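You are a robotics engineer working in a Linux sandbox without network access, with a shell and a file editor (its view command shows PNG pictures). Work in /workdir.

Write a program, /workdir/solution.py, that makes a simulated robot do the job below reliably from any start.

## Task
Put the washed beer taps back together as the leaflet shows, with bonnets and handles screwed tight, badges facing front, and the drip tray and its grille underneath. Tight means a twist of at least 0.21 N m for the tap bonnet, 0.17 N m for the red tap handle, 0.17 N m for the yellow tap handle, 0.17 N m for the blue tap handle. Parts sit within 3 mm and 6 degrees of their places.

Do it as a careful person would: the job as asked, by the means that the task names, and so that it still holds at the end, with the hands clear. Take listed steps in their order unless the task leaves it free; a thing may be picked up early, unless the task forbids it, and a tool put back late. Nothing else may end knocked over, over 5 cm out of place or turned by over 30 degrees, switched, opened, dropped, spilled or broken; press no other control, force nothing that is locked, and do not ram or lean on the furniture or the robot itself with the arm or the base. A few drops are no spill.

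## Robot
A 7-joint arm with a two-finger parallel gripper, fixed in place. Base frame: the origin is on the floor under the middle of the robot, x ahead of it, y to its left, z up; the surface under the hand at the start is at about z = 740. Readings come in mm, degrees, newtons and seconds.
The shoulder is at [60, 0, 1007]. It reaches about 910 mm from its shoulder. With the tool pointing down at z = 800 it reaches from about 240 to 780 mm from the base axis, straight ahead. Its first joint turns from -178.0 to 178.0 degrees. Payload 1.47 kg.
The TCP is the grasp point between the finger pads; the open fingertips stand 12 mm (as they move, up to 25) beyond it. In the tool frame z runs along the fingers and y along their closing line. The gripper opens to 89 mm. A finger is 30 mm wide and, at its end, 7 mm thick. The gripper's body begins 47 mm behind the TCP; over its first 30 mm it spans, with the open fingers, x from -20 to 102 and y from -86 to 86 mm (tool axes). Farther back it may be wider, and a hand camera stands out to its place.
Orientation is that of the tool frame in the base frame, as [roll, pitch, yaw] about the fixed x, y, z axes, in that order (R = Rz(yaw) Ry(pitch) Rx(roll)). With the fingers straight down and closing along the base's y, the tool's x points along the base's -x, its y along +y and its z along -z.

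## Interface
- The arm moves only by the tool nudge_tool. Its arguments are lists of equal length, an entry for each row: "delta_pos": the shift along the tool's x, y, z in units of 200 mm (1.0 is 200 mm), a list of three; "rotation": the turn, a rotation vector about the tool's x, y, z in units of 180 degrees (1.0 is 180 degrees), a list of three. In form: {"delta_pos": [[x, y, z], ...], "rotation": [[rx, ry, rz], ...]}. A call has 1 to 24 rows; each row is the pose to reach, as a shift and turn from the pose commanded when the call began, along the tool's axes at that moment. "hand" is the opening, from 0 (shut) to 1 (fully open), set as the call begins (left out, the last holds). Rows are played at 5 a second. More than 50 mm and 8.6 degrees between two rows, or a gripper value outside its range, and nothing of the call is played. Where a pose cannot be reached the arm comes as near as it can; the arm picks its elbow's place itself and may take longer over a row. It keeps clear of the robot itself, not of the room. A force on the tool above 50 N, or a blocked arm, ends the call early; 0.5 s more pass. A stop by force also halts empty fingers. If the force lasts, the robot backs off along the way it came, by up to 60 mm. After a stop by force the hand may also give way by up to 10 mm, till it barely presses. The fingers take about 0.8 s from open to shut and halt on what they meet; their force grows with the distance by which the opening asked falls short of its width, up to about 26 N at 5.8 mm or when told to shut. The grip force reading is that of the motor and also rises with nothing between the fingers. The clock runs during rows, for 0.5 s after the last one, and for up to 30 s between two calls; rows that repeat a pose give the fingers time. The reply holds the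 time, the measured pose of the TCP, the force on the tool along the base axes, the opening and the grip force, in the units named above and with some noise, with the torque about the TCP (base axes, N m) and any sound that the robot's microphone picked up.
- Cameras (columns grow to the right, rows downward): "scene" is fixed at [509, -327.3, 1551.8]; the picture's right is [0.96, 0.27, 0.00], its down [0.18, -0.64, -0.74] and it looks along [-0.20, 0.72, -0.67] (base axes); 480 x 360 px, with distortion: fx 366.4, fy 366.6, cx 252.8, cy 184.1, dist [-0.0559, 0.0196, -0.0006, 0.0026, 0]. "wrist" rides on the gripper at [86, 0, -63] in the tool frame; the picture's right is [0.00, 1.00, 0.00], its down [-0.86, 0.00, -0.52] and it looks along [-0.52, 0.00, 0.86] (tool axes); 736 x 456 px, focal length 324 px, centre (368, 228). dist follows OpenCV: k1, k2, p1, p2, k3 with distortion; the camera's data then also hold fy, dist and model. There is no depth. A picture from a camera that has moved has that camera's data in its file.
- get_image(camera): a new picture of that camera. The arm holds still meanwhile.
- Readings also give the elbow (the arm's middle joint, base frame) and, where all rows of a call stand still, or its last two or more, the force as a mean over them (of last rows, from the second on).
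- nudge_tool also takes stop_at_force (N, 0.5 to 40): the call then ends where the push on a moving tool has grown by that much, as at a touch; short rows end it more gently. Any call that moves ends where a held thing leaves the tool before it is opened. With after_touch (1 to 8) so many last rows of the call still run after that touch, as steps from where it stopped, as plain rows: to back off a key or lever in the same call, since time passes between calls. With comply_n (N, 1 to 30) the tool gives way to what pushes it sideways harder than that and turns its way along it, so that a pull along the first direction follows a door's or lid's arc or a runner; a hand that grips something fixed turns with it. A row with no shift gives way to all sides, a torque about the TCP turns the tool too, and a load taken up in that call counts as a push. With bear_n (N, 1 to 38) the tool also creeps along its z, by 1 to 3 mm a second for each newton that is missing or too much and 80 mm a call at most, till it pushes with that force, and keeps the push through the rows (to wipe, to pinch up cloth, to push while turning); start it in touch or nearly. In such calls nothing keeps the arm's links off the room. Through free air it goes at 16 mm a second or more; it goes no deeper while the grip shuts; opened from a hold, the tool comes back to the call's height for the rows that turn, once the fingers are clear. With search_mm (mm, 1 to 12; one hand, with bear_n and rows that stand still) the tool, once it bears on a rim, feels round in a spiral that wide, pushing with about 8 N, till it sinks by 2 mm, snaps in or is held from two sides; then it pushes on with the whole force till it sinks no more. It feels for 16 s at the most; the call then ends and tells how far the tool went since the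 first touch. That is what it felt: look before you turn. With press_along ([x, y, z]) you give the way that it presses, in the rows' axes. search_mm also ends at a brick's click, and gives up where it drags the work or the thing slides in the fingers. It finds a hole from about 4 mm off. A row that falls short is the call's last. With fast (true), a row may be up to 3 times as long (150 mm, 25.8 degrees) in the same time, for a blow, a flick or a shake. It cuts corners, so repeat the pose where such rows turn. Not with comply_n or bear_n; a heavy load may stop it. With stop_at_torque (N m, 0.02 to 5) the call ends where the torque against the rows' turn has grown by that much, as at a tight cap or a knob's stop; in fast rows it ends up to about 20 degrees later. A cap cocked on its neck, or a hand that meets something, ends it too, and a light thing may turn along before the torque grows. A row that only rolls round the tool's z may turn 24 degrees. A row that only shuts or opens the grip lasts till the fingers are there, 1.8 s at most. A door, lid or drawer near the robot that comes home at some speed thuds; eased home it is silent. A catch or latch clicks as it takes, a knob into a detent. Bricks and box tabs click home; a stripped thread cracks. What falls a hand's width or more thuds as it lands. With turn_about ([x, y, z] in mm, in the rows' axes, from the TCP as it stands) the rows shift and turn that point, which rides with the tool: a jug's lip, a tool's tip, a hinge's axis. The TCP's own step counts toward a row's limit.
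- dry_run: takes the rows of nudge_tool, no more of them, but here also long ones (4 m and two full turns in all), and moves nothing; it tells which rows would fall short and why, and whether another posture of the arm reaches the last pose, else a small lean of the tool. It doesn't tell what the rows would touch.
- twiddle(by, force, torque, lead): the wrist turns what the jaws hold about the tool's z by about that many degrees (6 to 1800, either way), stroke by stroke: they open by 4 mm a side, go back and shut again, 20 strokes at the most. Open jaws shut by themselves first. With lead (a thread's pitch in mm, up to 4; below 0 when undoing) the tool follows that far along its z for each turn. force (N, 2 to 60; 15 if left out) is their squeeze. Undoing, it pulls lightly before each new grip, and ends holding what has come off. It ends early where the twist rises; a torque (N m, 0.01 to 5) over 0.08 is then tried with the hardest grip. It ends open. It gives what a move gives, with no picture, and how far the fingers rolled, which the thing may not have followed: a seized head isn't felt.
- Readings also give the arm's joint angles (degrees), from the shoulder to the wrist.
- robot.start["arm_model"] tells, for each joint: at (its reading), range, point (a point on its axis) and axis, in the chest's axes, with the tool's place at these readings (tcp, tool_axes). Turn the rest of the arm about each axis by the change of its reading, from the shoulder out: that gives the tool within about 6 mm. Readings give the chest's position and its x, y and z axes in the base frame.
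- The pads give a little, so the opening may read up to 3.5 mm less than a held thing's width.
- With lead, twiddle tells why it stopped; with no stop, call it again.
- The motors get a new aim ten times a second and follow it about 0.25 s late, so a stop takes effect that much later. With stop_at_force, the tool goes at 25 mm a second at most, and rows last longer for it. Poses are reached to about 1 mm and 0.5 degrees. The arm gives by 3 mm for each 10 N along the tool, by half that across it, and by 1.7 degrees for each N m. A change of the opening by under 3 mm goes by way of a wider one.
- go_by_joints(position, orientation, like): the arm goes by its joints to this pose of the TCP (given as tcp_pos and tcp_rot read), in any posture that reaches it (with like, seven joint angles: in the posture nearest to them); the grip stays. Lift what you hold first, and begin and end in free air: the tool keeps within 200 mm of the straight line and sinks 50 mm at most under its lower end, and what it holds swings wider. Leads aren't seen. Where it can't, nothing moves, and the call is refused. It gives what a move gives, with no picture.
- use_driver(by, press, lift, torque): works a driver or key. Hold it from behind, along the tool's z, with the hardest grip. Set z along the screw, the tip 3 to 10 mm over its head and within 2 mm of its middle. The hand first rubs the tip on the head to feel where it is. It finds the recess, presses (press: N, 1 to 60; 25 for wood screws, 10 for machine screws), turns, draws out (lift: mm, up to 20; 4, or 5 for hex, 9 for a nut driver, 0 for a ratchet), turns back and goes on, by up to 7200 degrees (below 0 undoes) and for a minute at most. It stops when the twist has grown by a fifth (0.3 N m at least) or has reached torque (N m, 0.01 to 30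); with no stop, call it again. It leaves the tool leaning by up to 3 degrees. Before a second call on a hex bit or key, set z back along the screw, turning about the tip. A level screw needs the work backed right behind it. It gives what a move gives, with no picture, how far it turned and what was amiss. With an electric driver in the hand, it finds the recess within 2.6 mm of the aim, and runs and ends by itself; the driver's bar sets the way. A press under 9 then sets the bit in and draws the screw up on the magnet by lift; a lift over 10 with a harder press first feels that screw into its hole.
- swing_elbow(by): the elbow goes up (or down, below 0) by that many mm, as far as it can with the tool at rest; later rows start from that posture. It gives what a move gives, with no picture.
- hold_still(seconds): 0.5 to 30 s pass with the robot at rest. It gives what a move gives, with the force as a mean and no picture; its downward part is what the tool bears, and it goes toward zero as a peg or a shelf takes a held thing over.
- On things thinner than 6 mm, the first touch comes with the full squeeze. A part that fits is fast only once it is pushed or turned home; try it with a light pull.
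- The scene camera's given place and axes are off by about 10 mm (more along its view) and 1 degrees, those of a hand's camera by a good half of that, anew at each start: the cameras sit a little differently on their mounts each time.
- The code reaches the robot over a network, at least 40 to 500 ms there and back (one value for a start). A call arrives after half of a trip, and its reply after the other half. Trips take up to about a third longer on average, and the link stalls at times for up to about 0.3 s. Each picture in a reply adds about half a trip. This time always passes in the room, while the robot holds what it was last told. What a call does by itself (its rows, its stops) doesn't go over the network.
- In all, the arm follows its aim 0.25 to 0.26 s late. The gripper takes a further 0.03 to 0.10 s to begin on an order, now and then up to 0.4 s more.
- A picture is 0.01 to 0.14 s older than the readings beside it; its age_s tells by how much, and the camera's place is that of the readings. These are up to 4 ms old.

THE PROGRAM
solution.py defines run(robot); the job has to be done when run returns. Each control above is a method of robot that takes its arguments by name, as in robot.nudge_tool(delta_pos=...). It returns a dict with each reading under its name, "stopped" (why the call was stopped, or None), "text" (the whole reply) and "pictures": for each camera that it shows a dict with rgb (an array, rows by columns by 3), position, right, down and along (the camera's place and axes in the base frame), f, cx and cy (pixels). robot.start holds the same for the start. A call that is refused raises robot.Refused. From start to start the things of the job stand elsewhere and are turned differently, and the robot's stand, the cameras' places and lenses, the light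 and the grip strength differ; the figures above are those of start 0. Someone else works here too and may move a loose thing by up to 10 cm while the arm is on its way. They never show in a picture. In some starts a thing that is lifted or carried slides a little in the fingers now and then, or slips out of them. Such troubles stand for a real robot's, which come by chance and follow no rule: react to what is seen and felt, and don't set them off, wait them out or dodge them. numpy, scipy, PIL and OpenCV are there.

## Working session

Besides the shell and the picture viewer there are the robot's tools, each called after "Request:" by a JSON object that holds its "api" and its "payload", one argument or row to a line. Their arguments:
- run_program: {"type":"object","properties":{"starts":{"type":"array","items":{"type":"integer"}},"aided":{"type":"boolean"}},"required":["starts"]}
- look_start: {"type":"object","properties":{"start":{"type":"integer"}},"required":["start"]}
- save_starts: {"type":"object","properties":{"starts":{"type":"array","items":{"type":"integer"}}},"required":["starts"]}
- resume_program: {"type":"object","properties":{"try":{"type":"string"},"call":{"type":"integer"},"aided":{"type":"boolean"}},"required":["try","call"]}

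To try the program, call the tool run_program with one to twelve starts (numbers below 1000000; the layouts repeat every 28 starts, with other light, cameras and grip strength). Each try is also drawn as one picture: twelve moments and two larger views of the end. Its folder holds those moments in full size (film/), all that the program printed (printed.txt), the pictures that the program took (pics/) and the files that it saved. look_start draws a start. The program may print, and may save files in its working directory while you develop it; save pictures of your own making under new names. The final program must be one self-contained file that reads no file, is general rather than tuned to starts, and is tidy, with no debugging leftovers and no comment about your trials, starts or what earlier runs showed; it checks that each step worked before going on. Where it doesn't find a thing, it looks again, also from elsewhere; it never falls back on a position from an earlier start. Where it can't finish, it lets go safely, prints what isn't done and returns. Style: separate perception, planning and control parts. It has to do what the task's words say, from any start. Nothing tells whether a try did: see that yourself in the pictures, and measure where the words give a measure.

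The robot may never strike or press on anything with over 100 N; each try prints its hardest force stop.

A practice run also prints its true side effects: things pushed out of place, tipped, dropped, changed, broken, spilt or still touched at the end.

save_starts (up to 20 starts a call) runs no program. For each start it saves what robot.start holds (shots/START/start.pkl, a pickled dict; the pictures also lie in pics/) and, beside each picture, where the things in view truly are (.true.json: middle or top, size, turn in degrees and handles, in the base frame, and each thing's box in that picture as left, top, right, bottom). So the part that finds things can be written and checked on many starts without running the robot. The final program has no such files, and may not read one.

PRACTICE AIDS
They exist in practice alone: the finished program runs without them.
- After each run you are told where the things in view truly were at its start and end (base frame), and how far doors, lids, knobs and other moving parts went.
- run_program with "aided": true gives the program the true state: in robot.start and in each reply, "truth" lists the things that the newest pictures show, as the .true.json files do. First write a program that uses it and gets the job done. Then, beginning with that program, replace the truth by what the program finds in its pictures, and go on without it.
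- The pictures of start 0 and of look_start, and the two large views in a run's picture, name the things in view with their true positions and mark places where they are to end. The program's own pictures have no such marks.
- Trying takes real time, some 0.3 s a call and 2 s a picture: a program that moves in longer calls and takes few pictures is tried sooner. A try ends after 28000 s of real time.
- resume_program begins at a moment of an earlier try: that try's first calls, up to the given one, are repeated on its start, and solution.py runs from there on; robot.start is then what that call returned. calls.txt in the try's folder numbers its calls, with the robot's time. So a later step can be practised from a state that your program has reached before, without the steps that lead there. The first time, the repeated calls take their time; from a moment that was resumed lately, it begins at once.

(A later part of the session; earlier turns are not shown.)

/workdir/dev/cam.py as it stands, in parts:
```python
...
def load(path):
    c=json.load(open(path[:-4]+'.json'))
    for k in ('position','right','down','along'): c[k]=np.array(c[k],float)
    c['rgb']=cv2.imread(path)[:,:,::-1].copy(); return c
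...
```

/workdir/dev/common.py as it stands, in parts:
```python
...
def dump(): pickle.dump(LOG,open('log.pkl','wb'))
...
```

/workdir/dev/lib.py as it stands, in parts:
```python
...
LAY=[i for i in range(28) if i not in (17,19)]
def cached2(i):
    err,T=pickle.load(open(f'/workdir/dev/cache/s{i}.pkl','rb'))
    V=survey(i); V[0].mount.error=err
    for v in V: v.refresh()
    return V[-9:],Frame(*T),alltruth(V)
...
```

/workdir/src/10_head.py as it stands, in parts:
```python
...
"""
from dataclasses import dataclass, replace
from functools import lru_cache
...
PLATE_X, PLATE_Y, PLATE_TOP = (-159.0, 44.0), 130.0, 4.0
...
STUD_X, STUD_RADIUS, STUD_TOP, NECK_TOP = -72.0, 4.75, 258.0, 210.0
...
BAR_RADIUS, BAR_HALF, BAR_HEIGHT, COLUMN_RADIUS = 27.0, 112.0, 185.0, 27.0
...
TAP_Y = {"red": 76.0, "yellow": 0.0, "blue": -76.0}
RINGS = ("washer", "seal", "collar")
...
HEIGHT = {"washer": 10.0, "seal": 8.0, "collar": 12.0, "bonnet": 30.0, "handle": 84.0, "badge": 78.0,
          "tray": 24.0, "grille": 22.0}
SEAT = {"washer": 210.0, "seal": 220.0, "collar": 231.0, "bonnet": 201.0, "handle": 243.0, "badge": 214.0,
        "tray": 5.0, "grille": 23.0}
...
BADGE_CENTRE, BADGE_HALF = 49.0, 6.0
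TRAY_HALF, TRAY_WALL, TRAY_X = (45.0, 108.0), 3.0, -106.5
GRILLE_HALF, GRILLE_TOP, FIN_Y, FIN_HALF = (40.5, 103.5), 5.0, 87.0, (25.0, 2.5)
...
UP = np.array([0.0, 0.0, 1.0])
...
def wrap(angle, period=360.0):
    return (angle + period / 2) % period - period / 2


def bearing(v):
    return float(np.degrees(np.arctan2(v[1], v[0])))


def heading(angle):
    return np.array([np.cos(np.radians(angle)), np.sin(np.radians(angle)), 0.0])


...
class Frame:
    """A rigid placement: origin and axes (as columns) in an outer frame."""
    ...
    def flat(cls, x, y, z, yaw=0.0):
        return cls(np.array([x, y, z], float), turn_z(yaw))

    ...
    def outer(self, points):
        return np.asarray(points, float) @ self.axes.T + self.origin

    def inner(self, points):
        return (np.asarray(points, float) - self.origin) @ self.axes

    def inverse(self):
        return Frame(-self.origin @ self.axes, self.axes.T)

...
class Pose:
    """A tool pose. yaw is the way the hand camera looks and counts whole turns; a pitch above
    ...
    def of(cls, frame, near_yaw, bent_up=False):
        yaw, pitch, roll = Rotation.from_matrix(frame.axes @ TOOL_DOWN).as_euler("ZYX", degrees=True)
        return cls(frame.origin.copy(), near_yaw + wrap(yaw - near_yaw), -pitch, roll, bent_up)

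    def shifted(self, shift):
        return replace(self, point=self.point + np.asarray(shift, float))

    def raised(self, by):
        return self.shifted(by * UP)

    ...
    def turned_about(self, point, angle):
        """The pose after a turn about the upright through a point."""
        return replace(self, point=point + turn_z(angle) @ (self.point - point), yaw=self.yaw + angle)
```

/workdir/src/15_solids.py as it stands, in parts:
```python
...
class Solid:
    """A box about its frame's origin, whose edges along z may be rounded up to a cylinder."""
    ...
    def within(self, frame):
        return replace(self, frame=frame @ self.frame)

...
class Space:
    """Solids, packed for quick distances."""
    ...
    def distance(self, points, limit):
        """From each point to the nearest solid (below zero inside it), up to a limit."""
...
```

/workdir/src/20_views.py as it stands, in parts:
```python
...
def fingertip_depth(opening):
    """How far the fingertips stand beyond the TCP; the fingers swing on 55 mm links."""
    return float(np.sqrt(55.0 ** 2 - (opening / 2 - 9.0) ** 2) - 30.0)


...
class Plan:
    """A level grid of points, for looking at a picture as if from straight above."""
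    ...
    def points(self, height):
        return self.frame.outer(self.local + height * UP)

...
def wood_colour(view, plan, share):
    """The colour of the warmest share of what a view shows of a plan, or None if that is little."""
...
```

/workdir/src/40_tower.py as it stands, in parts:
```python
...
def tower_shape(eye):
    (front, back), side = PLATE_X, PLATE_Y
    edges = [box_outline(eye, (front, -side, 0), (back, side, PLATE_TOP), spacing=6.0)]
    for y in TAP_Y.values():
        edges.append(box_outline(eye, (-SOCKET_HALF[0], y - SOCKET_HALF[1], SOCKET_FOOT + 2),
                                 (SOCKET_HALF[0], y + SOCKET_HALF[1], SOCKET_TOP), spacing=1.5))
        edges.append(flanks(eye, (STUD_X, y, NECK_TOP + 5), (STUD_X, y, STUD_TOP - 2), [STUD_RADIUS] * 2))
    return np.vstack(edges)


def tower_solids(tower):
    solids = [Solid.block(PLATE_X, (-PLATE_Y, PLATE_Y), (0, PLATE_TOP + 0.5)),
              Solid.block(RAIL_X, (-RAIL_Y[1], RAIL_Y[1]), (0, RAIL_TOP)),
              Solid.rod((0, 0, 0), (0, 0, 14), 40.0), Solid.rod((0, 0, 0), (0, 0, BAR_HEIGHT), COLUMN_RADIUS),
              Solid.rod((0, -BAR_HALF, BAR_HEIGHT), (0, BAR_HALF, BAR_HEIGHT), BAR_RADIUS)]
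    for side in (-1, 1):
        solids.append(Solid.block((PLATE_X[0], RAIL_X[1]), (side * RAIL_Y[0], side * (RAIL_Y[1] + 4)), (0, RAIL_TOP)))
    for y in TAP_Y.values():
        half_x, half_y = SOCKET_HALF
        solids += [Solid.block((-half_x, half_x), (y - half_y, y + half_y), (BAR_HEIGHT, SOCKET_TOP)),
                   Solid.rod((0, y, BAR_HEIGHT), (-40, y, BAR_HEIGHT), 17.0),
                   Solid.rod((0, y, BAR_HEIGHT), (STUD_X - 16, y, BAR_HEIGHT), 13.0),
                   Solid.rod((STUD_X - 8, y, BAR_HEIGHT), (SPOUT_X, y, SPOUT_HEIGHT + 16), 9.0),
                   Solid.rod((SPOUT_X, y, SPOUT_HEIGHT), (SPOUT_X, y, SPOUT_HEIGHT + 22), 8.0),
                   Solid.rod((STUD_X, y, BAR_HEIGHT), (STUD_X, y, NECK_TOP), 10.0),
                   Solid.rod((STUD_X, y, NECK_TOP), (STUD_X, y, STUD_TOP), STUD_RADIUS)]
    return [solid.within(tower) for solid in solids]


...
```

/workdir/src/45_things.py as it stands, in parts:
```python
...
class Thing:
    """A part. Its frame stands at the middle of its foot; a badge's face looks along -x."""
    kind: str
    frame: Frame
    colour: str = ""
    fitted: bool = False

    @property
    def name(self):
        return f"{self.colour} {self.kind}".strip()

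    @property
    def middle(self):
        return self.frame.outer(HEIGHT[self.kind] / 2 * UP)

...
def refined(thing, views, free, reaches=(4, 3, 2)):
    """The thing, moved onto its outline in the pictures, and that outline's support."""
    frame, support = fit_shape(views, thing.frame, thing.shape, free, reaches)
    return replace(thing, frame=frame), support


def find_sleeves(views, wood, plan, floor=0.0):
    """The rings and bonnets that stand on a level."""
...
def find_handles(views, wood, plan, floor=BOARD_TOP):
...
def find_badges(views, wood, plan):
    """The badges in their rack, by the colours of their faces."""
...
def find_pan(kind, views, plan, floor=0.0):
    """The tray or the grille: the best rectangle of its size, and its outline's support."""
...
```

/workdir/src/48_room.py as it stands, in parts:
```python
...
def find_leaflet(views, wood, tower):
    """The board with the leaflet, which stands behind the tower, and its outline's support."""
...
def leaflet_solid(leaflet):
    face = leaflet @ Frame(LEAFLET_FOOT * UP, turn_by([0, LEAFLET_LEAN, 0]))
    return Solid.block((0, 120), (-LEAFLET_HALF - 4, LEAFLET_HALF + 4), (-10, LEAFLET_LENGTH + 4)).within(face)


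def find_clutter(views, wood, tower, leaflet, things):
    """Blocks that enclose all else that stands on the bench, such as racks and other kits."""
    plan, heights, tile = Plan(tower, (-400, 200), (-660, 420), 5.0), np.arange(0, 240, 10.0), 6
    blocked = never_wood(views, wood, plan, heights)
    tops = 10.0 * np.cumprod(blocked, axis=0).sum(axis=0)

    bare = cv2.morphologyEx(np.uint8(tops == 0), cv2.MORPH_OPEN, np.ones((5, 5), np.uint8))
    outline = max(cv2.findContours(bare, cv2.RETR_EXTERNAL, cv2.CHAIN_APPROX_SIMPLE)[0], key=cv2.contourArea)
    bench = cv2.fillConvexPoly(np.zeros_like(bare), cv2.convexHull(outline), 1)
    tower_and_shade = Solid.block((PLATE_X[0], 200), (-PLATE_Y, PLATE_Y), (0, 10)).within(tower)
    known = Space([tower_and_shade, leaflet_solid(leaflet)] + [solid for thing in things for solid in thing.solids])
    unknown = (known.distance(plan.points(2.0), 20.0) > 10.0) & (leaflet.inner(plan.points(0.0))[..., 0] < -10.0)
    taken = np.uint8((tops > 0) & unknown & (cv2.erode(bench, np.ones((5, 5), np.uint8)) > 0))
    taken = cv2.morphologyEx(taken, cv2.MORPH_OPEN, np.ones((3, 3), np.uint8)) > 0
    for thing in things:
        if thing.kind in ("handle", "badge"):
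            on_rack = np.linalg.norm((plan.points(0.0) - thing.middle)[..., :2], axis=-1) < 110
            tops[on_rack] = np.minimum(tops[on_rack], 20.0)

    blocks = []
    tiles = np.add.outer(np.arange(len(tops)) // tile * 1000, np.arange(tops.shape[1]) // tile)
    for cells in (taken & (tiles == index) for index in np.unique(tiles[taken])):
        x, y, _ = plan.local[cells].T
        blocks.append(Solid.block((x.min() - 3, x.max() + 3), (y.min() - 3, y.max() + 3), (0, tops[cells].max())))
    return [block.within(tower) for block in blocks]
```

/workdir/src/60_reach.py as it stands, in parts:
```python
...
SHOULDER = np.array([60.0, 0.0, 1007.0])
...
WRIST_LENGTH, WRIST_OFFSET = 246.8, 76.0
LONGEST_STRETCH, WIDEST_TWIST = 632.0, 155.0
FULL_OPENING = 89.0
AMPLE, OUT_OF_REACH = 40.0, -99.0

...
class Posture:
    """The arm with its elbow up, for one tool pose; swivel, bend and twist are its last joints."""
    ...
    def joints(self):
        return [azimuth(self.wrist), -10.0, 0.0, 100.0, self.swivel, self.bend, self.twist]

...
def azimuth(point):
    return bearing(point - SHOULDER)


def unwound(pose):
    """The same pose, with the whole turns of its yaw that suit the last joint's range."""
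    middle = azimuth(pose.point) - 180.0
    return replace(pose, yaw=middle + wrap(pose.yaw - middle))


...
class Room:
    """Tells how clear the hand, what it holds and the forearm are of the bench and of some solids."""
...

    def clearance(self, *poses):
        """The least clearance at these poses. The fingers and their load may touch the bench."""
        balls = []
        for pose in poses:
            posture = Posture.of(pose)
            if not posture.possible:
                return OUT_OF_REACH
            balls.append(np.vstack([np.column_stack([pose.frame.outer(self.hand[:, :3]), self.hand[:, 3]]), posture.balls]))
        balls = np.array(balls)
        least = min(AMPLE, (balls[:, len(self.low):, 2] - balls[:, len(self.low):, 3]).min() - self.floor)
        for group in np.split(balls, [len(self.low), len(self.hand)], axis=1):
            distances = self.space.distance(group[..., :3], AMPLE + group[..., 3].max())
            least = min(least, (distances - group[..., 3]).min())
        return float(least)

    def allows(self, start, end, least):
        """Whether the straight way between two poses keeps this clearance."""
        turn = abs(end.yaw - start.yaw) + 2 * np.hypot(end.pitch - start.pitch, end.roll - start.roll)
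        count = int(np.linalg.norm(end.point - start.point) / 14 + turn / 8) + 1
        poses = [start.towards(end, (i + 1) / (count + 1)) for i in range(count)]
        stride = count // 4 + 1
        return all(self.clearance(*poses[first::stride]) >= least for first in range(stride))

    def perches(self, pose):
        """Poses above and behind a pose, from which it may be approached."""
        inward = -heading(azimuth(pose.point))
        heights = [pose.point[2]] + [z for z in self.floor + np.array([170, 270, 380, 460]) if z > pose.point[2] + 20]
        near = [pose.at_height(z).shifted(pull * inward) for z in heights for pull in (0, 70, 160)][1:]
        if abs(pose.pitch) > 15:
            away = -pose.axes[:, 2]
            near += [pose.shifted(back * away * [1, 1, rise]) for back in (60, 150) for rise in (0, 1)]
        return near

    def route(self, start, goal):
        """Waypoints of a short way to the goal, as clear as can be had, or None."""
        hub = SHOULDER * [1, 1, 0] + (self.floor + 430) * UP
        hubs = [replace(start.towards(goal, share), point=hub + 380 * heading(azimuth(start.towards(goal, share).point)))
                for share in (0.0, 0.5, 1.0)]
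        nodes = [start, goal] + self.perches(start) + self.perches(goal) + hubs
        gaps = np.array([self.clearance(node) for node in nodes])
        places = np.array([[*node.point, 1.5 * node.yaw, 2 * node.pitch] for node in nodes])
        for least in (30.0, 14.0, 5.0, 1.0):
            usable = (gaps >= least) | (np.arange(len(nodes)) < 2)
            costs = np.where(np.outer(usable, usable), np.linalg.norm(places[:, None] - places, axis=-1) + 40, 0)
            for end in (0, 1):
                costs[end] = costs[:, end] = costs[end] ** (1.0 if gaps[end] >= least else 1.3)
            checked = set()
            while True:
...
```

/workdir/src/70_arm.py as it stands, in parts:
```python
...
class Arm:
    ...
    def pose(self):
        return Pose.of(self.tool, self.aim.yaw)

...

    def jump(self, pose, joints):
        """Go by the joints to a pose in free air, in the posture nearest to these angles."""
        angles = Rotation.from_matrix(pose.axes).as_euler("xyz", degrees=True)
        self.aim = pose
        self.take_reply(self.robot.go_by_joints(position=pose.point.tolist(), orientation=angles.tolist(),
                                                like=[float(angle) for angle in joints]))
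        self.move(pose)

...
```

```bash
cd /workdir; python3 - <<'E'
p='/workdir/src/60_reach.py'; s=open(p).read()
s=s.replace('''    def clearance(self, *poses):
        """The least clearance at these poses. The fingers and their load may touch the bench."""''','''    def clearance(self, *poses, strict=True):
        """The least clearance at these poses. The fingers and their load may touch the bench."""''')
s=s.replace("if not posture.possible:\n","if strict and not posture.possible:\n")
s=s.replace('''        return all(self.clearance(*poses[first::stride]) >= least for first in range(stride))''','''        strict = Posture.of(start).possible
        return all(self.clearance(*poses[first::stride], strict=strict) >= least for first in range(stride))''')
s=s.replace("gaps = np.array([self.clearance(node) for node in nodes])","gaps = np.array([self.clearance(node, strict=index > 1) for index, node in enumerate(nodes)])")
open(p,'w').write(s)
p='/workdir/src/40_tower.py'; s=open(p).read()
s=s.replace("def tower_solids(tower):\n","def tower_solids(tower, but_stud=None):\n")
s=s.replace("    for y in TAP_Y.values():\n        half_x, half_y","    for tap, y in TAP_Y.items():\n        half_x, half_y")
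s=s.replace(''',
                   Solid.rod((STUD_X, y, BAR_HEIGHT), (STUD_X, y, NECK_TOP), 10.0),
                   Solid.rod((STUD_X, y, NECK_TOP), (STUD_X, y, STUD_TOP), STUD_RADIUS)]
''',''']
        if tap != but_stud:
            solids += [Solid.rod((STUD_X, y, BAR_HEIGHT), (STUD_X, y, NECK_TOP), 10.0),
                       Solid.rod((STUD_X, y, NECK_TOP), (STUD_X, y, STUD_TOP), STUD_RADIUS)]
''')
open(p,'w').write(s)
p='/workdir/src/45_things.py'; s=open(p).read()
s=s.replace("    fitted: bool = False\n","    fitted_at: str = \"\"\n")
open(p,'w').write(s)
p='/workdir/src/70_arm.py'; s=open(p).read()
s=s.replace("FULL_OPENING = 89.0\n","")
s=s.replace("return Pose.of(self.tool, self.aim.yaw)","return Pose.of(self.tool, self.aim.yaw, self.aim.bent_up)")
s=s.replace('''    def jump(self, pose, joints):
        """Go by the joints to a pose in free air, in the posture nearest to these angles."""''','''    def raise_elbow(self):
        """Bring the elbow back over the line from the shoulder to the wrist, if it has strayed."""
        side = heading(azimuth(Posture.of(self.aim).wrist) + 90)
        if abs((np.array(self.reading["elbow"]) - SHOULDER) @ side) > 45:
            self.reading = self.robot.swing_elbow(by=150)

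    def jump(self, pose):
        """Go by the joints to a pose in free air."""''')
s=s.replace("like=[float(angle) for angle in joints]","like=[float(angle) for angle in Posture.of(pose).joints]")
open(p,'w').write(s)
E
cat > src/50_scene.py <<'E'
# ======================================================================================
# Perception: the whole scene
# ======================================================================================

WORK_X, WORK_Y = (-345.0, 150.0), (-490.0, 350.0)
GOOD_SUPPORT = 0.5
STOCK = ([(kind, "", 3) for kind in RINGS + ("bonnet",)] + [("tray", "", 1), ("grille", "", 1)]
         + [(kind, colour, 1) for kind in ("handle", "badge") for colour in TAP_Y])


class Scene:
    """What is known of the bench."""

    def __init__(self, tower, views):
        self.tower, self.floor = tower, tower.origin[2]
        colours = [wood_colour(view, Plan(tower, WORK_X, WORK_Y, 4.0), 0.3) for view in views]
        self.wood = np.median([colour for colour in colours if colour is not None], axis=0)
        self.leaflet = leaflet_solid(find_leaflet(views, self.wood, tower)[0])
        self.things, self.clutter = [], []

    def loose(self, kind, colour=""):
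        return [thing for thing in self.things
                if thing.kind == kind and thing.colour in ("", colour) and not thing.fitted_at]

    def missing(self):
        return [f"{colour} {kind}".strip() for kind, colour, count in STOCK
                if sum((thing.kind, thing.colour) == (kind, colour) for thing in self.things) < count]

    def seat(self, kind, tap):
        """Where a part belongs."""
        if kind == "grille":
            tray = next(thing for thing in self.things if thing.kind == "tray")
            return tray.frame @ Frame.flat(0, 0, SEAT["grille"] - SEAT["tray"])
        x = {"tray": TRAY_X, "badge": 0.0}.get(kind, STUD_X)
        return self.tower @ Frame.flat(x, TAP_Y.get(tap, 0.0), SEAT[kind])

    def solids(self, without=None, at_tap=None):
        """All obstacles but one thing, and but the stud that is being worked on with its parts."""
        things = [thing for thing in self.things
                  if thing is not without and (thing.fitted_at != at_tap or thing.kind == "badge")]
        return (tower_solids(self.tower, at_tap) + [self.leaflet] + self.clutter
                + [solid for thing in things for solid in thing.solids])

    def spot(self, kinds, views, plan):
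        """Loose things of these kinds in some views, the clearest first."""
        found = []
        if set(kinds) & {*RINGS, "bonnet"}:
            found += find_sleeves(views, self.wood, plan)
        if "handle" in kinds:
            found += find_handles(views, self.wood, plan)
        if "badge" in kinds:
            found += find_badges(views, self.wood, plan)
        found += [find_pan(kind, views, plan) for kind in ("tray", "grille") if kind in kinds]
        return [thing for thing, support in sorted(found, key=lambda fit: -fit[1])
                if support > GOOD_SUPPORT and thing.kind in kinds]

    def take_stock(self, views):
        """Find all that is not fitted yet, and what else stands on the bench."""
        self.things = [thing for thing in self.things if thing.fitted_at]
        kinds = {name.split()[-1] for name in self.missing()}
        for thing in self.spot(kinds, views, Plan(self.tower, WORK_X, WORK_Y, 1.5)):
            if thing.name in self.missing() and all(np.linalg.norm(thing.middle - other.middle) > 15 for other in self.things):
                self.things.append(thing)
        self.clutter = find_clutter(views, self.wood, self.tower, self.leaflet, self.things)

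    def find_again(self, thing, views, span):
        """Bring a loose thing's place up to date; False if the views don't show it within span."""
        free = "xyc" if thing.kind in ("badge", "tray", "grille") else "xy"
        again, support = refined(thing, views, free, (9, 6, 3, 2))
        if support < GOOD_SUPPORT:
            around = Frame(thing.frame.origin * [1, 1, 0] + self.floor * UP, self.tower.axes)
            others = [other for other in self.things if other is not thing]
            found = [one for one in self.spot({thing.kind}, views, Plan(around, (-span, span), (-span, span), 1.5))
                     if one.name == thing.name and all(np.linalg.norm(one.middle - other.middle) > 10 for other in others)]
            if not found:
                return False
            again = min(found, key=lambda one: np.linalg.norm(one.middle - thing.middle))
        thing.frame = again.frame
        return True


E
python3 - <<'E'
p='/workdir/src/48_room.py'; s=open(p).read()
s=s.replace("known = Space([tower_and_shade, leaflet_solid(leaflet)] +","known = Space([tower_and_shade] +")
s=s.replace("(leaflet.inner(plan.points(0.0))[..., 0] < -10.0)","(leaflet.frame.inner(plan.points(0.0))[..., 0] < -leaflet.half[0] - 12.0)")
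open(p,'w').write(s)
E
cat > src/65_grips.py <<'E'
# ======================================================================================
# Planning: how to hold the things
# ======================================================================================

WIDTH = {"washer": 19.0, "seal": 19.0, "collar": 19.0, "bonnet": 30.0, "handle": 25.0, "badge": 58.0,
         "tray": TRAY_WALL, "grille": 2 * FIN_HALF[1]}
PLAY = {"washer": 12.0, "seal": 12.0, "collar": 12.0, "bonnet": 12.0, "handle": 14.0, "badge": 9.0,
        "tray": 20.0, "grille": 18.0}
HOVER = {"washer": 25.0, "seal": 25.0, "collar": 25.0, "bonnet": 32.0, "handle": 34.0, "badge": 55.0,
         "tray": 35.0, "grille": 30.0}
PITCHES = {"ring": (0, -10, -20, -30, -40, -50, -60), "bonnet": (0, -8, -16, -24, -34, -45),
           "handle": (0, -8, -16, -24, -32, -40), "badge": (-30, -20, -40, -10, -50), "tray": (0,),
           "grille": (-55, -50, -60)}
SCREWED = ("bonnet", "handle")
PAD_HALF, TIP_LIFT, TRAY_STAGE = 15.0, 1.5, 28.0
YAW_STEP, LONGEST_STROKE, SHORTEST_STROKE = 10, 180, 50


def pinch(point, yaw, pitch, width, along=0.0):
    """The pose with a point between the fingertips' edges, so far along them from their middles."""
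    axes = Pose(point, yaw, pitch).axes
    return unwound(Pose(point - fingertip_depth(width) * axes[:, 2] - along * axes[:, 0], yaw, pitch))


def grips(thing, pitch):
    """Tool poses that hold a thing with this pitch, each with a cost."""
    kind, frame, width = thing.kind, thing.frame, WIDTH[thing.kind]
    slope = np.radians(max(abs(pitch), 0.1))
    if kind in RINGS:
        from_corner = np.clip(1.6 / np.tan(slope) - 0.9, 0.0, PAD_HALF)
        point = frame.outer((TIP_LIFT + from_corner * np.sin(slope)) * UP)
        offsets = [(from_corner - PAD_HALF, 0.0)] + [(-9.0, 1.5), (9.0, 1.5)] * (pitch == 0)
        return [(pinch(point, yaw, pitch, width, along), cost)
                for along, cost in offsets for yaw in range(0, 360, YAW_STEP)]
    if kind in SCREWED:
        point = frame.outer({"bonnet": max(12.0, 4.0 + PAD_HALF * np.sin(slope)), "handle": 62.0}[kind] * UP)
        return [(pinch(point, yaw, pitch, width), 0.0) for yaw in range(0, 360, YAW_STEP)]
    if kind == "badge":
        pose = pinch(frame.outer(BADGE_CENTRE * UP), frame.yaw - 180, pitch, width)
        return [(pose.shifted(7.0 * pose.axes[:, 2]), 0.0)]
    inward = 1 if abs(wrap(frame.yaw - azimuth(frame.origin))) < 90 else -1
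    back = frame.yaw + 90 - 90 * inward
    if kind == "tray":
        wall = frame.outer((-inward * (TRAY_HALF[0] - TRAY_WALL / 2), 0, 8.0))
        return [(pinch(wall, back + turn, pitch, width), 0.0) for turn in (-90, 90)]
    corners = [frame.outer((-6 * inward, y, GRILLE_TOP + TIP_LIFT)) for y in (-FIN_Y, FIN_Y)]
    return [(replace(pinch(corner, back - 180, pitch, width, -PAD_HALF), bent_up=True), 0.0) for corner in corners]


def seating(seat, held, bent_up=False):
    """The tool pose that puts a held thing on a seat."""
    return unwound(Pose.of(seat @ held.inverse(), 0.0, bent_up))


def entry_height(kind):
    """How far over its seat a part is brought before it is lowered."""
    return {"badge": 24.0, "tray": 20.0, "grille": 18.0}.get(kind, STUD_TOP + 8.0 - SEAT[kind])


@dataclass
class Placing:
    """A tool pose with the part on its seat, and how far it can be screwed from there."""
    pose: Pose
    score: float
    stroke: float = 0.0


def plan_placing(scene, thing, tap, grip):
    """The best way to seat a thing that is held as by this grip where it lies, or None."""
    kind, held = thing.kind, grip.frame.inverse() @ thing.frame
    seat = scene.seat(kind, tap)
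    room = Room(scene.solids(thing, None if kind == "badge" else tap), scene.floor, WIDTH[kind] + PLAY[kind] / 2)

    def clearance(pose):
        return min(8.0, room.clearance(pose, pose.raised(entry_height(kind) / 2), pose.raised(entry_height(kind))))

    if kind in ("badge", "tray", "grille"):
        flip = 180.0 * (kind != "badge" and abs(wrap(thing.frame.yaw - azimuth(thing.frame.origin))) >= 90)
        pose = seating(seat @ Frame.flat(-TRAY_STAGE * (kind == "tray"), 0, 0, flip), held, grip.bent_up)
        return Placing(pose, clearance(pose)) if clearance(pose) > -1.5 else None

    middle = seating(seat, held)
    middle = middle.turned_about(seat.origin, azimuth(seat.origin) - 180 - middle.yaw)
    poses = [middle.turned_about(seat.origin, turn) for turn in range(170, -171, -YAW_STEP)]
    gaps = np.array([clearance(pose) for pose in poses])
    options = []
    for first, pose in enumerate(poses):
        if kind in RINGS and gaps[first] > 0.5:
            options.append(Placing(pose, gaps[first] - 0.004 * abs(pose.yaw - grip.yaw)))
        for stroke in range(SHORTEST_STROKE, LONGEST_STROKE + 1, YAW_STEP) if kind in SCREWED else ():
            swept = gaps[first:first + stroke // YAW_STEP + 1]
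            if len(swept) > stroke // YAW_STEP and swept.min() > 1.0:
                options.append(Placing(pose, swept.min() + 0.025 * stroke - 0.002 * abs(pose.yaw - middle.yaw - 90), stroke))
    return max(options, key=lambda option: option.score, default=None)


def lean_cost(kind, pitch):
    return 0.0 if kind in ("badge", "grille") else (0.12 if kind in SCREWED else 0.06) * abs(pitch)


def plan_transfer(scene, thing, tap):
    """The best grip for taking a loose thing to its seat, and its score; or None."""
    kind = thing.kind
    room = Room(scene.solids(thing), scene.floor, WIDTH[kind] + PLAY[kind])
    best, best_score = None, -np.inf
    for pitch in PITCHES["ring" if kind in RINGS else kind]:
        options = []
        for grip, cost in grips(thing, pitch):
            gap = min(8.0, room.clearance(grip, grip.raised(HOVER[kind] / 2), grip.raised(HOVER[kind] + 10)))
            if gap > 0.3:
                options.append((gap - cost - 0.004 * abs(Posture.of(grip).twist - 60), grip))
        for score, grip in sorted(options, key=lambda option: -option[0])[:2 if kind in ("tray", "grille") else 1]:
            placing = plan_placing(scene, thing, tap, grip)
            if placing and score + placing.score / 2 - lean_cost(kind, pitch) > best_score:
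                best, best_score = grip, score + placing.score / 2 - lean_cost(kind, pitch)
        if best_score > 10.5 - lean_cost(kind, pitch) + 2 * (kind in SCREWED):
            break
    return best and (best, best_score)


def plan_strokes(scene, thing, tap):
    """The best way to take hold of a part that is on its thread and turn it, or None."""
    seated = replace(thing, frame=scene.seat(thing.kind, tap))
    options = []
    for pitch in PITCHES[thing.kind][:4]:
        scene_without = copy(scene)
        scene_without.things = [other for other in scene.things if other is not thing]
        placing = plan_placing(scene_without, seated, tap, grips(seated, pitch)[0][0])
        options += [(placing.score - 2 * lean_cost(thing.kind, pitch), placing)] if placing else []
    return max(options, key=lambda option: option[0])[1] if options else None


E
sed -i 's/^from dataclasses import/from copy import copy\nfrom dataclasses import/' src/10_head.py
cat > dev/p14.py <<'E'
exec(open('/workdir/dev/lib.py').read())
import os
def scene_of(i):
    f=f'/workdir/dev/cache/scene{i}.pkl'
    if os.path.exists(f): return pickle.load(open(f,'rb'))
    V,T,tr=cached2(i); S=Scene(T,V); S.take_stock(V)
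    y=[t for t in tr if t['name']=='yellow badge'][0]
    F=Frame.flat(*y['centre'][:2],T.origin[2]+6,y['yaw']+90)
    S.things=[t for t in S.things if t.kind!='badge']+[Thing('badge',F@Frame.flat(-80*k,0,0),c) for k,c in enumerate(('yellow','red','blue'))]
    S.clutter=find_clutter(V,S.wood,T,S.leaflet,S.things)
    pickle.dump(S,open(f,'wb')); return S
STEPS=[('badge',c) for c in('blue','red','yellow')]+[(k,'blue') for k in('washer','seal','bonnet','collar','handle')]+[(k,c) for c in('yellow','red') for k in('washer','seal','bonnet','collar')]+[('handle','yellow'),('handle','red'),('tray','tray'),('grille','tray')]
if __name__=='__main__':
  for i in [int(a) for a in sys.argv[1:]] or LAY:
    S=scene_of(i); t0=time.time(); out=f'{i} {S.missing()} '
    at=Pose(S.tower.outer((-250,0,400)),S.tower.yaw-120)
    for k,tap in STEPS:
        c=[(plan_transfer(S,t,tap),t) for t in S.loose(k,tap)]
        c=[x for x in c if x[0]]
        if not c: out+=f'\n   FAIL {k} {tap} {[S.tower.inner(t.frame.origin) for t in S.loose(k,tap)]}\n'; t=S.loose(k,tap)[0]
        else:
            (g,sc),t=max(c,key=lambda x:x[0][1]); pl=plan_placing(S,t,tap,g)
            out+=f"{k[:2]}{g.pitch:.0f}/{sc:.0f}"
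            if k!='grille':
                r=Room(S.solids(),S.floor,WIDTH[k]+PLAY[k]).route(at,g.raised(HOVER[k])); out+='' if r else ' NOROUTE1'
            held=g.frame.inverse()@t.frame
            r=Room(S.solids(t),S.floor,WIDTH[k],[b.within(held) for b in t.body]).route(g.raised(HOVER[k]+10),pl.pose.raised(entry_height(k))); out+='' if r else ' NOROUTE2'
            at=pl.pose.raised(entry_height(k)+10)
            if k in SCREWED:
                q=plan_strokes(S,t,tap); out+=f"({pl.stroke};{q.pose.pitch:.0f},{q.stroke})" if q else 'NOSTROKE'
            out+=' '
        t.frame=S.seat(k,tap); t.fitted_at=tap
    print(out,'%.0fs'%(time.time()-t0),flush=True)
E
(python3 dev/p14.py 0 1 21 > /tmp/a.txt 2>&1 &  python3 dev/p14.py 12 23 24 > /tmp/b.txt 2>&1; wait; cat /tmp/a.txt /tmp/b.txt)
```

```text
0 [] ba-30/12 ba-30/12 ba-10/10 wa0/12 se0/12 bo-8/12(120;-8,120) co0/12 ha0/14(180;-0,180) wa0/12 se-30/9 bo0/10(150;-0,150) co0/12 wa-50/8 
   FAIL seal red [array([ 64.61, -78.28,   0.  ])]
bo0/12(50;-8,130) co0/12 ha-16/12(180;-0,180) ha0/14(180;-0,180) tr0/11 gr-60/12  41s
1 [] ba-30/12 ba-30/11 ba-30/6 wa0/12 se0/12 bo-8/13(130;-8,130) co0/12 ha0/14(180;-0,180) wa0/12 se0/12 bo-16/11(50;-16,50) co0/12 wa-50/8 se0/12 bo-8/13(130;-8,130) 
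   FAIL collar red [array([ 60.15, -68.21,   0.  ])]
ha-24/11(180;-0,180) ha0/14(180;-0,180) tr0/11 gr-60/12  37s
21 [] ba-30/12 ba-30/12 ba-20/10 wa0/12 se0/12 bo-8/12(120;-8,120) co0/12 ha0/14(180;-0,180) wa0/12 se0/12 bo0/10(150;-0,150) co0/12 wa0/12 se-50/9 bo-24/9(90;-8,130) co-40/9 ha-8/13(180;-0,180) ha0/14(180;-0,180) tr0/11 gr-60/12  37s
12 [] ba-30/12 ba-30/12 ba-10/10 wa0/12 se0/12 bo-8/12(120;-8,120) co0/12 ha0/14(180;-0,180) wa0/12 se-10/11 bo0/10(150;-0,150) co0/12 wa0/12 se-40/9 NOROUTE1 NOROUTE2 bo0/13(50;-8,130) co0/12 ha0/14(180;-0,180) ha0/14(180;-0,180) tr0/11 gr-60/12  43s
23 [] ba-20/12 ba-20/12 ba-20/10 wa-10/11 se-10/11 bo-8/12(100;-8,100) co-10/11 ha-16/11(100;-16,100) wa-10/11 se-10/11 bo-16/10(50;-16,50) co-10/11 wa-10/11 se-20/11 bo-24/10(90;-8,120) 
   FAIL collar red [array([84.56, 54.78,  0.  ])]
ha-16/11(100;-16,100) ha-16/11(100;-16,100) tr0/11 gr-60/12  30s
24 [] ba-30/12 ba-30/12 ba-20/10 wa0/12 se0/12 bo-8/13(130;-8,130) co0/12 ha0/14(180;-0,180) wa0/12 se0/12 bo-16/10(50;-16,50) co0/10 wa-50/7 se-40/3 bo0/13(50;-0,50) co-60/8 ha0/14(180;-0,180) ha0/14(180;-0,180) tr0/11 gr-60/12  39s
```

```bash
cd /workdir; cat > dev/p15.py <<'E'
exec(open('/workdir/dev/p14.py').read().split("if __name__")[0])
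def why(S,t,pose,op):
    so=S.solids(t); R=Room(so,S.floor,op); P=Posture.of(pose)
    b=np.vstack([np.column_stack([pose.frame.outer(R.hand[:,:3]),R.hand[:,3]]),P.balls])
    d=R.space.distance(b[:,:3],200)-b[:,3]; k=d.argmin()
    j=np.argmin([Space([s]).distance(b[k,:3],500) for s in so])
    return d[k],(R.hand[k].round() if k<len(R.hand) else 'arm%d'%(k-len(R.hand))),S.tower.inner(so[j].frame.origin).round(),P
for i,k,xy in ((0,'seal',(65,-78)),(1,'collar',(60,-68)),(23,'collar',(85,55)),(12,'seal',(81,-34))):
    S=scene_of(i); t=min(S.loose(k),key=lambda t:np.linalg.norm(S.tower.inner(t.frame.origin)[:2]-xy))
    for c in TAP_Y:
        for b in S.loose('badge',c): b.frame=S.seat('badge',c); b.fitted_at=c
    res=[]
    for pitch in (0,-10,-20,-30,-40,-50,-60,10,20,30):
        for g,c in grips(t,pitch):
          for bu in (False,True):
            g=replace(g,bent_up=bu)
            if c or (bu and pitch>-40): continue
            w=min((why(S,t,p,31) for p in (g,g.raised(25))),key=lambda x:x[0])
            if w[3].stretch<650: res.append((w[0],pitch,round(wrap(g.yaw-S.tower.yaw)),bu,w[1],w[2],np.round(w[3].joints[4:]),round(w[3].stretch),w[3].possible))
    print(i)
    for r in sorted(res,key=lambda r:-r[0])[:8]: print('  %.1f'%r[0],*r[1:])
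E
python3 dev/p15.py
```

```text
0
  1.4 -30 -55 False [-12. -19.  21.   4.] [-57.  -0.   2.] [  24.   92. -130.] 647 False
  0.2 30 115 False [-12.  19.  21.   4.] [-57.  -0.   2.] [26. 83. 54.] 639 False
  -0.2 20 115 False [-12.  19.  21.   4.] [-57.  -0.   2.] [19. 71. 57.] 617 True
  -0.3 -40 -65 False [-12. -19.  21.   4.] [-57.  -0.   2.] [  34.   97. -123.] 649 False
  -0.3 -30 -65 False [-12. -19.  21.   4.] [-57.  -0.   2.] [  27.   80. -126.] 628 True
  -0.5 -60 -125 False [ 89.   0. -81.  18.] [  0.   0. 185.] [  93.   50. -138.] 496 True
  -0.5 -60 -125 True [ 89.   0. -81.  18.] [  0.   0. 185.] [-98. -56.  46.] 585 True
  -1.2 -50 -115 False [-12. -19.  21.   4.] [-57.  -0.   2.] [  74.   49. -127.] 525 True
1
  -2.6 -40 -95 False [-12. -19.  21.   4.] [-58.  -0.   2.] [  43.   69. -114.] 619 True
  -2.6 -40 -85 False [-12. -19.  21.   4.] [-58.  -0.   2.] [  39.   83. -114.] 645 False
  -2.7 -50 -115 False [-12. -19.  21.   4.] [-58.  -0.   2.] [  67.   53. -120.] 569 True
  -2.7 -50 -105 False [-12. -19.  21.   4.] [-58.  -0.   2.] [  59.   64. -120.] 597 True
  -2.7 -50 -95 False [-12. -19.  21.   4.] [-58.  -0.   2.] [  52.   75. -119.] 627 True
  -3.0 -60 -115 False [-12. -19.  21.   4.] [-58.  -0.   2.] [  76.   61. -129.] 571 True
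  -3.0 -60 -105 False [-12. -19.  21.   4.] [-58.  -0.   2.] [  67.   70. -126.] 602 True
  -3.0 -60 -95 False [-12. -19.  21.   4.] [-58.  -0.   2.] [  59.   83. -121.] 636 False
23
  -1.9 -60 135 False [  67.    0. -102.   18.] [  0.   0. 185.] [-77.  48. 108.] 630 True
  -16.1 -50 135 False [   0.   13. -123.   42.] [  0.   0. 185.] [-60.  47.  93.] 636 False
  -20.6 -60 145 False arm1 [-108.   76.  160.] [-89.  37. 114.] 617 True
  -29.6 -60 -175 True [  0.  30. -70.  25.] [ 0.  0. 92.] [-11. -25.   7.] 582 True
  -30.2 -40 135 False [   0.   13. -123.   42.] [  0.   0. 185.] [-41.  52.  75.] 647 False
  -30.7 -50 145 False arm1 [-108.   76.  160.] [-68.  34.  94.] 623 True
  -35.6 -40 -175 False [  -0.    0. -183.   48.] [  0.   0. 185.] [ 10.  10. -12.] 600 False
  -37.0 -40 145 False arm1 [-44.  76. 185.] [-45.  37.  73.] 634 False
12
  14.8 -50 -75 False [-12. -19.  21.   4.] [-57.   0.   2.] [  46.   94. -117.] 649 False
  14.0 -50 -85 False [-12. -19.  21.   4.] [-57.   0.   2.] [  51.   76. -122.] 619 True
  13.1 -40 -75 False arm2 [  0. -76. 263.] [  38.   81. -119.] 635 False
  13.0 -60 -85 False [ -9. -22.   3.   8.] [-57.   0.   2.] [  58.   84. -124.] 630 True
  13.0 -50 -95 False [ -9. -22.   3.   8.] [-57.   0.   2.] [  58.   65. -123.] 588 True
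  10.9 -60 -95 False [ -9. -22.   3.   8.] [-57.   0.   2.] [  65.   72. -128.] 596 True
  10.8 -40 -85 False arm2 [  0. -76. 263.] [  43.   69. -118.] 609 True
  9.5 -60 -105 False [ -9. -22.   3.   8.] [-57.   0.   2.] [  74.   63. -131.] 563 True
```

```bash
cd /workdir; python3 - <<'E'
p='/workdir/src/60_reach.py'; s=open(p).read()
s=s.replace("LONGEST_STRETCH, WIDEST_TWIST = 632.0, 155.0","LONGEST_STRETCH, WIDEST_TWIST = 638.0, 155.0")
s=s.replace('''        if abs(pose.pitch) > 15:
            away = -pose.axes[:, 2]
            near += [pose.shifted(back * away * [1, 1, rise]) for back in (60, 150) for rise in (0, 1)]
''','''        if abs(pose.pitch) > 15:
            away = -heading(bearing(pose.axes[:, 2]))
            near += [pose.shifted(back * away + pull * inward + rise * UP)
                     for back in (35, 90, 170) for pull in (0, 0.35 * back, 0.8 * back) for rise in (0, 0.4 * back, back)]
''')
open(p,'w').write(s)
E
cat > src/65_grips.py <<'E'
# ======================================================================================
# Planning: how to hold the things
# ======================================================================================

WIDTH = {"washer": 19.0, "seal": 19.0, "collar": 19.0, "bonnet": 30.0, "handle": 25.0, "badge": 58.0,
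         "tray": TRAY_WALL, "grille": 2 * FIN_HALF[1]}
PLAY = {"washer": 12.0, "seal": 12.0, "collar": 12.0, "bonnet": 12.0, "handle": 14.0, "badge": 9.0,
        "tray": 20.0, "grille": 18.0}
HOVER = {"washer": 22.0, "seal": 22.0, "collar": 22.0, "bonnet": 32.0, "handle": 34.0, "badge": 55.0,
         "tray": 35.0, "grille": 30.0}
PITCHES = {"ring": (0, -10, -20, -30, -40, -48, -54, -58, -62), "bonnet": (0, -8, -16, -24, -34, -45),
           "handle": (0, -8, -16, -24, -32, -40), "badge": (-30, -20, -40, -10, -50), "tray": (0,),
           "grille": (-55, -50, -60)}
SCREWED = ("bonnet", "handle")
PAD_HALF, TIP_LIFT, TRAY_STAGE = 15.0, 1.5, 28.0
YAW_STEP, LONGEST_STROKE, SHORTEST_STROKE = 10, 180, 50
ENOUGH = 7.0


@dataclass
class Grip:
    """Where the tool shuts on a thing, how wide it comes, and what speaks against that."""
    pose: Pose
    opening: float
    cost: float = 0.0


@dataclass
class Placing:
    """A tool pose with the part on its seat, and how far it can be screwed from there."""
    pose: Pose
    score: float
    stroke: float = 0.0


def pinch(point, yaw, pitch, width, along=0.0):
    """The pose with a point between the fingertips' edges, so far along them from their middles."""
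    axes = Pose(point, yaw, pitch).axes
    return unwound(Pose(point - fingertip_depth(width) * axes[:, 2] - along * axes[:, 0], yaw, pitch))


def faces_robot(frame):
    """Whether a frame's -x side is the one that is nearer to the robot."""
    return abs(wrap(frame.yaw - azimuth(frame.origin))) < 90


def grips(thing, pitch, cramped=False):
    """Ways to hold a thing with this pitch. For a cramped ring, less comfortable ones."""
    kind, frame, width = thing.kind, thing.frame, WIDTH[thing.kind]
    opening, slope = width + PLAY[kind], np.radians(max(abs(pitch), 0.1))
    if kind in RINGS:
        from_corner = np.clip(1.6 / np.tan(slope) - 0.9, 0.0, PAD_HALF)
        ways = [(TIP_LIFT, from_corner - PAD_HALF, opening, 0.0)]
        if cramped:
            ways = [(TIP_LIFT, from_corner - PAD_HALF, width + 6, 1.5),
                    (PLATE_TOP + TIP_LIFT, from_corner - PAD_HALF, opening - 3, 14.0 - HEIGHT[kind])]
            ways += [(TIP_LIFT, along, opening - 3, 1.0) for along in (-10.0, 10.0) if pitch == 0]
        return [Grip(pinch(frame.outer((lift + from_corner * np.sin(slope)) * UP), yaw, pitch, width, along), wide, cost)
                for lift, along, wide, cost in ways for yaw in range(0, 360, YAW_STEP // (1 + cramped))]
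    if kind in SCREWED:
        point = frame.outer({"bonnet": max(12.0, 5.0 + PAD_HALF * np.sin(slope)), "handle": 62.0}[kind] * UP)
        return [Grip(pinch(point, yaw, pitch, width), opening - 6 * cramped, 1.5 * cramped) for yaw in range(0, 360, YAW_STEP)]
    if kind == "badge":
        pose = pinch(frame.outer(BADGE_CENTRE * UP), frame.yaw - 180, pitch, width)
        return [Grip(pose.shifted(7.0 * pose.axes[:, 2]), opening)]
    if not faces_robot(frame):
        frame = frame @ Frame.flat(0, 0, 0, 180)
    if kind == "tray":
        wall = frame.outer((TRAY_WALL / 2 - TRAY_HALF[0], 0, 8.0))
        return [Grip(pinch(wall, frame.yaw + turn, pitch, width), opening) for turn in (-90, 90)]
    corners = [frame.outer((-6, y, GRILLE_TOP + TIP_LIFT)) for y in (-FIN_Y, FIN_Y)]
    return [Grip(replace(pinch(corner, frame.yaw - 180, pitch, width, -PAD_HALF), bent_up=True), opening) for corner in corners]


def seating(seat, held, bent_up=False):
    """The tool pose that puts a held thing on a seat."""
    return unwound(Pose.of(seat @ held.inverse(), 0.0, bent_up))


def entry_height(kind):
    """How far over its seat a part is brought before it is lowered."""
    return {"badge": 24.0, "tray": 20.0, "grille": 18.0}.get(kind, STUD_TOP + 8.0 - SEAT[kind])


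def plan_placing(scene, thing, tap, pose):
    """The best way to seat a thing that the tool holds from this pose, or None."""
    kind, held, seat = thing.kind, pose.frame.inverse() @ thing.frame, scene.seat(thing.kind, tap)
    room = Room(scene.solids(thing, None if kind == "badge" else tap), scene.floor, WIDTH[kind] + PLAY[kind] / 2)

    def clearance(seated):
        return min(ENOUGH, room.clearance(*(seated.raised(share * entry_height(kind)) for share in (0, 0.5, 1))))

    if kind in ("badge", "tray", "grille"):
        flip = 180.0 * (kind != "badge" and not faces_robot(thing.frame))
        seated = seating(seat @ Frame.flat(-TRAY_STAGE * (kind == "tray"), 0, 0, flip), held, pose.bent_up)
        return Placing(seated, clearance(seated)) if clearance(seated) > -1.5 else None

    middle = seating(seat, held)
    middle = middle.turned_about(seat.origin, azimuth(seat.origin) - 180 - middle.yaw)
    poses = [middle.turned_about(seat.origin, turn) for turn in range(170, -171, -YAW_STEP)]
    gaps = np.array([clearance(seated) for seated in poses])
    options = []
    for first, seated in enumerate(poses):
        if kind in RINGS and gaps[first] > 0.5:
            options.append(Placing(seated, gaps[first] - 0.004 * abs(seated.yaw - pose.yaw)))
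        for stroke in range(SHORTEST_STROKE, LONGEST_STROKE + 1, YAW_STEP) if kind in SCREWED else ():
            swept = gaps[first:first + stroke // YAW_STEP + 1]
            if len(swept) > stroke // YAW_STEP and swept.min() > 1.0:
                off_middle = abs(seated.yaw - stroke / 2 - middle.yaw)
                options.append(Placing(seated, swept.min() / 2 + 0.025 * stroke - 0.002 * off_middle, stroke))
    return max(options, key=lambda option: option.score, default=None)


def lean_cost(kind, pitch):
    return 0.0 if kind in ("badge", "grille") else (0.12 if kind in SCREWED else 0.06) * abs(pitch)


def plan_transfer(scene, thing, tap):
    """The best grip for taking a loose thing to its seat, or None."""
    kind, solids = thing.kind, scene.solids(thing)
    room = lru_cache(lambda opening: Room(solids, scene.floor, opening))
    best = None

    def rated(grip):
        gap = room(grip.opening).clearance(*(grip.pose.raised(share * HOVER[kind]) for share in (0, 0.5, 1.2)))
        if gap < 0.3:
            return replace(grip, cost=np.inf)
        posture = Posture.of(grip.pose)
        strain = 0.004 * abs(posture.twist + 60) + 0.1 * max(posture.stretch - 620, 0)
        return replace(grip, cost=grip.cost + max(ENOUGH - gap, 0) + strain + lean_cost(kind, grip.pose.pitch))

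    for cramped in (False, True):
        for pitch in PITCHES["ring" if kind in RINGS else kind]:
            if best and best.cost < lean_cost(kind, pitch) + 1.0 + 4.0 * cramped:
                break
            options = sorted(map(rated, grips(thing, pitch, cramped)), key=lambda grip: grip.cost)
            for grip in options[:2 if kind in ("tray", "grille") else 1]:
                placing = np.isfinite(grip.cost) and plan_placing(scene, thing, tap, grip.pose)
                if placing:
                    grip.cost += max(ENOUGH - placing.score, 0) / 2
                    best = grip if best is None or grip.cost < best.cost else best
    return best


def plan_strokes(scene, thing, tap):
    """The best way to take hold of a part that is on its thread and turn it, or None."""
    options = []
    for pitch in PITCHES[thing.kind][:4]:
        placing = plan_placing(scene, thing, tap, grips(thing, pitch)[0].pose)
        options += [replace(placing, score=placing.score - 1.5 * lean_cost(thing.kind, pitch))] if placing else []
    return max(options, key=lambda option: option.score, default=None)


E
sed -i '/^from copy import copy/d' src/10_head.py
python3 - <<'E'
p='/workdir/dev/p14.py'; s=open(p).read()
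s=s.replace("(g,sc),t=max(c,key=lambda x:x[0][1]); pl","G,t=min(c,key=lambda x:x[0].cost); g=G.pose; sc=G.cost; pl")
s=s.replace("WIDTH[k]+PLAY[k]).route","G.opening).route").replace("HOVER[k]+10","HOVER[k]*1.2")
s=s.replace("q=plan_strokes(S,t,tap)","t.frame=S.seat(k,tap); q=plan_strokes(S,t,tap)")
s=s.replace('''out+=f"{k[:2]}{g.pitch:.0f}/{sc:.0f}"''','''out+=f"{k[:2]}{g.pitch:.0f}/{sc:.0f}"+('*' if G.opening!=WIDTH[k]+PLAY[k] else '')''')
open(p,'w').write(s)
E
(python3 dev/p14.py 0 1 6 > /tmp/a.txt 2>&1 &  python3 dev/p14.py 12 23 24 > /tmp/b.txt 2>&1; wait; cat /tmp/a.txt /tmp/b.txt)
```

```text
0 [] ba-30/1 ba-30/1 ba-10/2 wa0/0 se0/0 bo0/1(140;-8,140) co0/0 ha0/0(180;-0,180) wa0/0 se-20/2 bo0/1(150;-0,150) co0/0 wa-48/3 se-30/9* bo0/1(180;-8,130) co0/0 ha-16/2(180;-0,180) ha0/0(180;-0,180) tr0/0 gr-60/0  58s
1 [] ba-30/1 ba-30/1 ba-30/5 wa0/0 se0/0 bo0/1(180;-8,130) co0/0 ha0/0(180;-0,180) wa0/0 se0/0 bo0/2(140;-0,140) co0/0 wa-40/3 se0/0 bo0/1(140;-8,130) co-40/10* ha-24/3(180;-0,180) ha0/0(180;-0,180) tr0/0 gr-60/0  48s
6 [] ba-30/1 ba-30/1 ba-10/2 wa0/0 se0/0 bo0/1(140;-8,140) co0/0 ha0/0(180;-0,180) wa0/0 se0/0 bo0/2(140;-0,140) co0/0 wa-48/3 se-40/3 bo0/2(180;-8,130) co0/0 ha0/0(180;-0,180) ha0/0(180;-0,180) tr0/0 gr-60/0  33s
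12 [] ba-30/1 ba-30/1 ba-10/2 wa0/0 se0/0 bo0/1(140;-8,140) co0/0 ha0/0(180;-0,180) wa0/0 se-10/1 bo0/1(150;-0,150) co0/0 wa0/0 se-40/3 bo0/1(180;-8,130) co0/0 ha0/0(180;-0,180) ha0/0(180;-0,180) tr0/0 gr-60/0  32s
23 [] ba-20/0 ba-20/0 ba-20/2 wa-10/1 se-10/1 bo-8/1(120;-8,120) co-10/1 ha-16/2(100;-16,100) wa-10/1 se-10/1 bo-16/3(50;-8,50) co-10/1 wa-10/1 se-20/2 bo-24/3(150;-8,130) 
   FAIL collar red [array([84.56, 54.78,  0.  ])]
ha-16/2(120;-16,120) ha-16/2(120;-16,120) tr0/0 gr-60/0  41s
24 [] ba-30/1 ba-30/1 ba-20/2 wa0/0 se0/0 bo0/1(180;-8,130) co0/0 ha0/0(180;-0,180) wa0/0 se0/0 bo0/2(140;-0,140) co-48/4 wa-48/3 se0/8* bo0/1(140;-8,130) co-54/4 ha0/0(180;-0,180) ha0/0(180;-0,180) tr0/0 gr-60/0  56s
```

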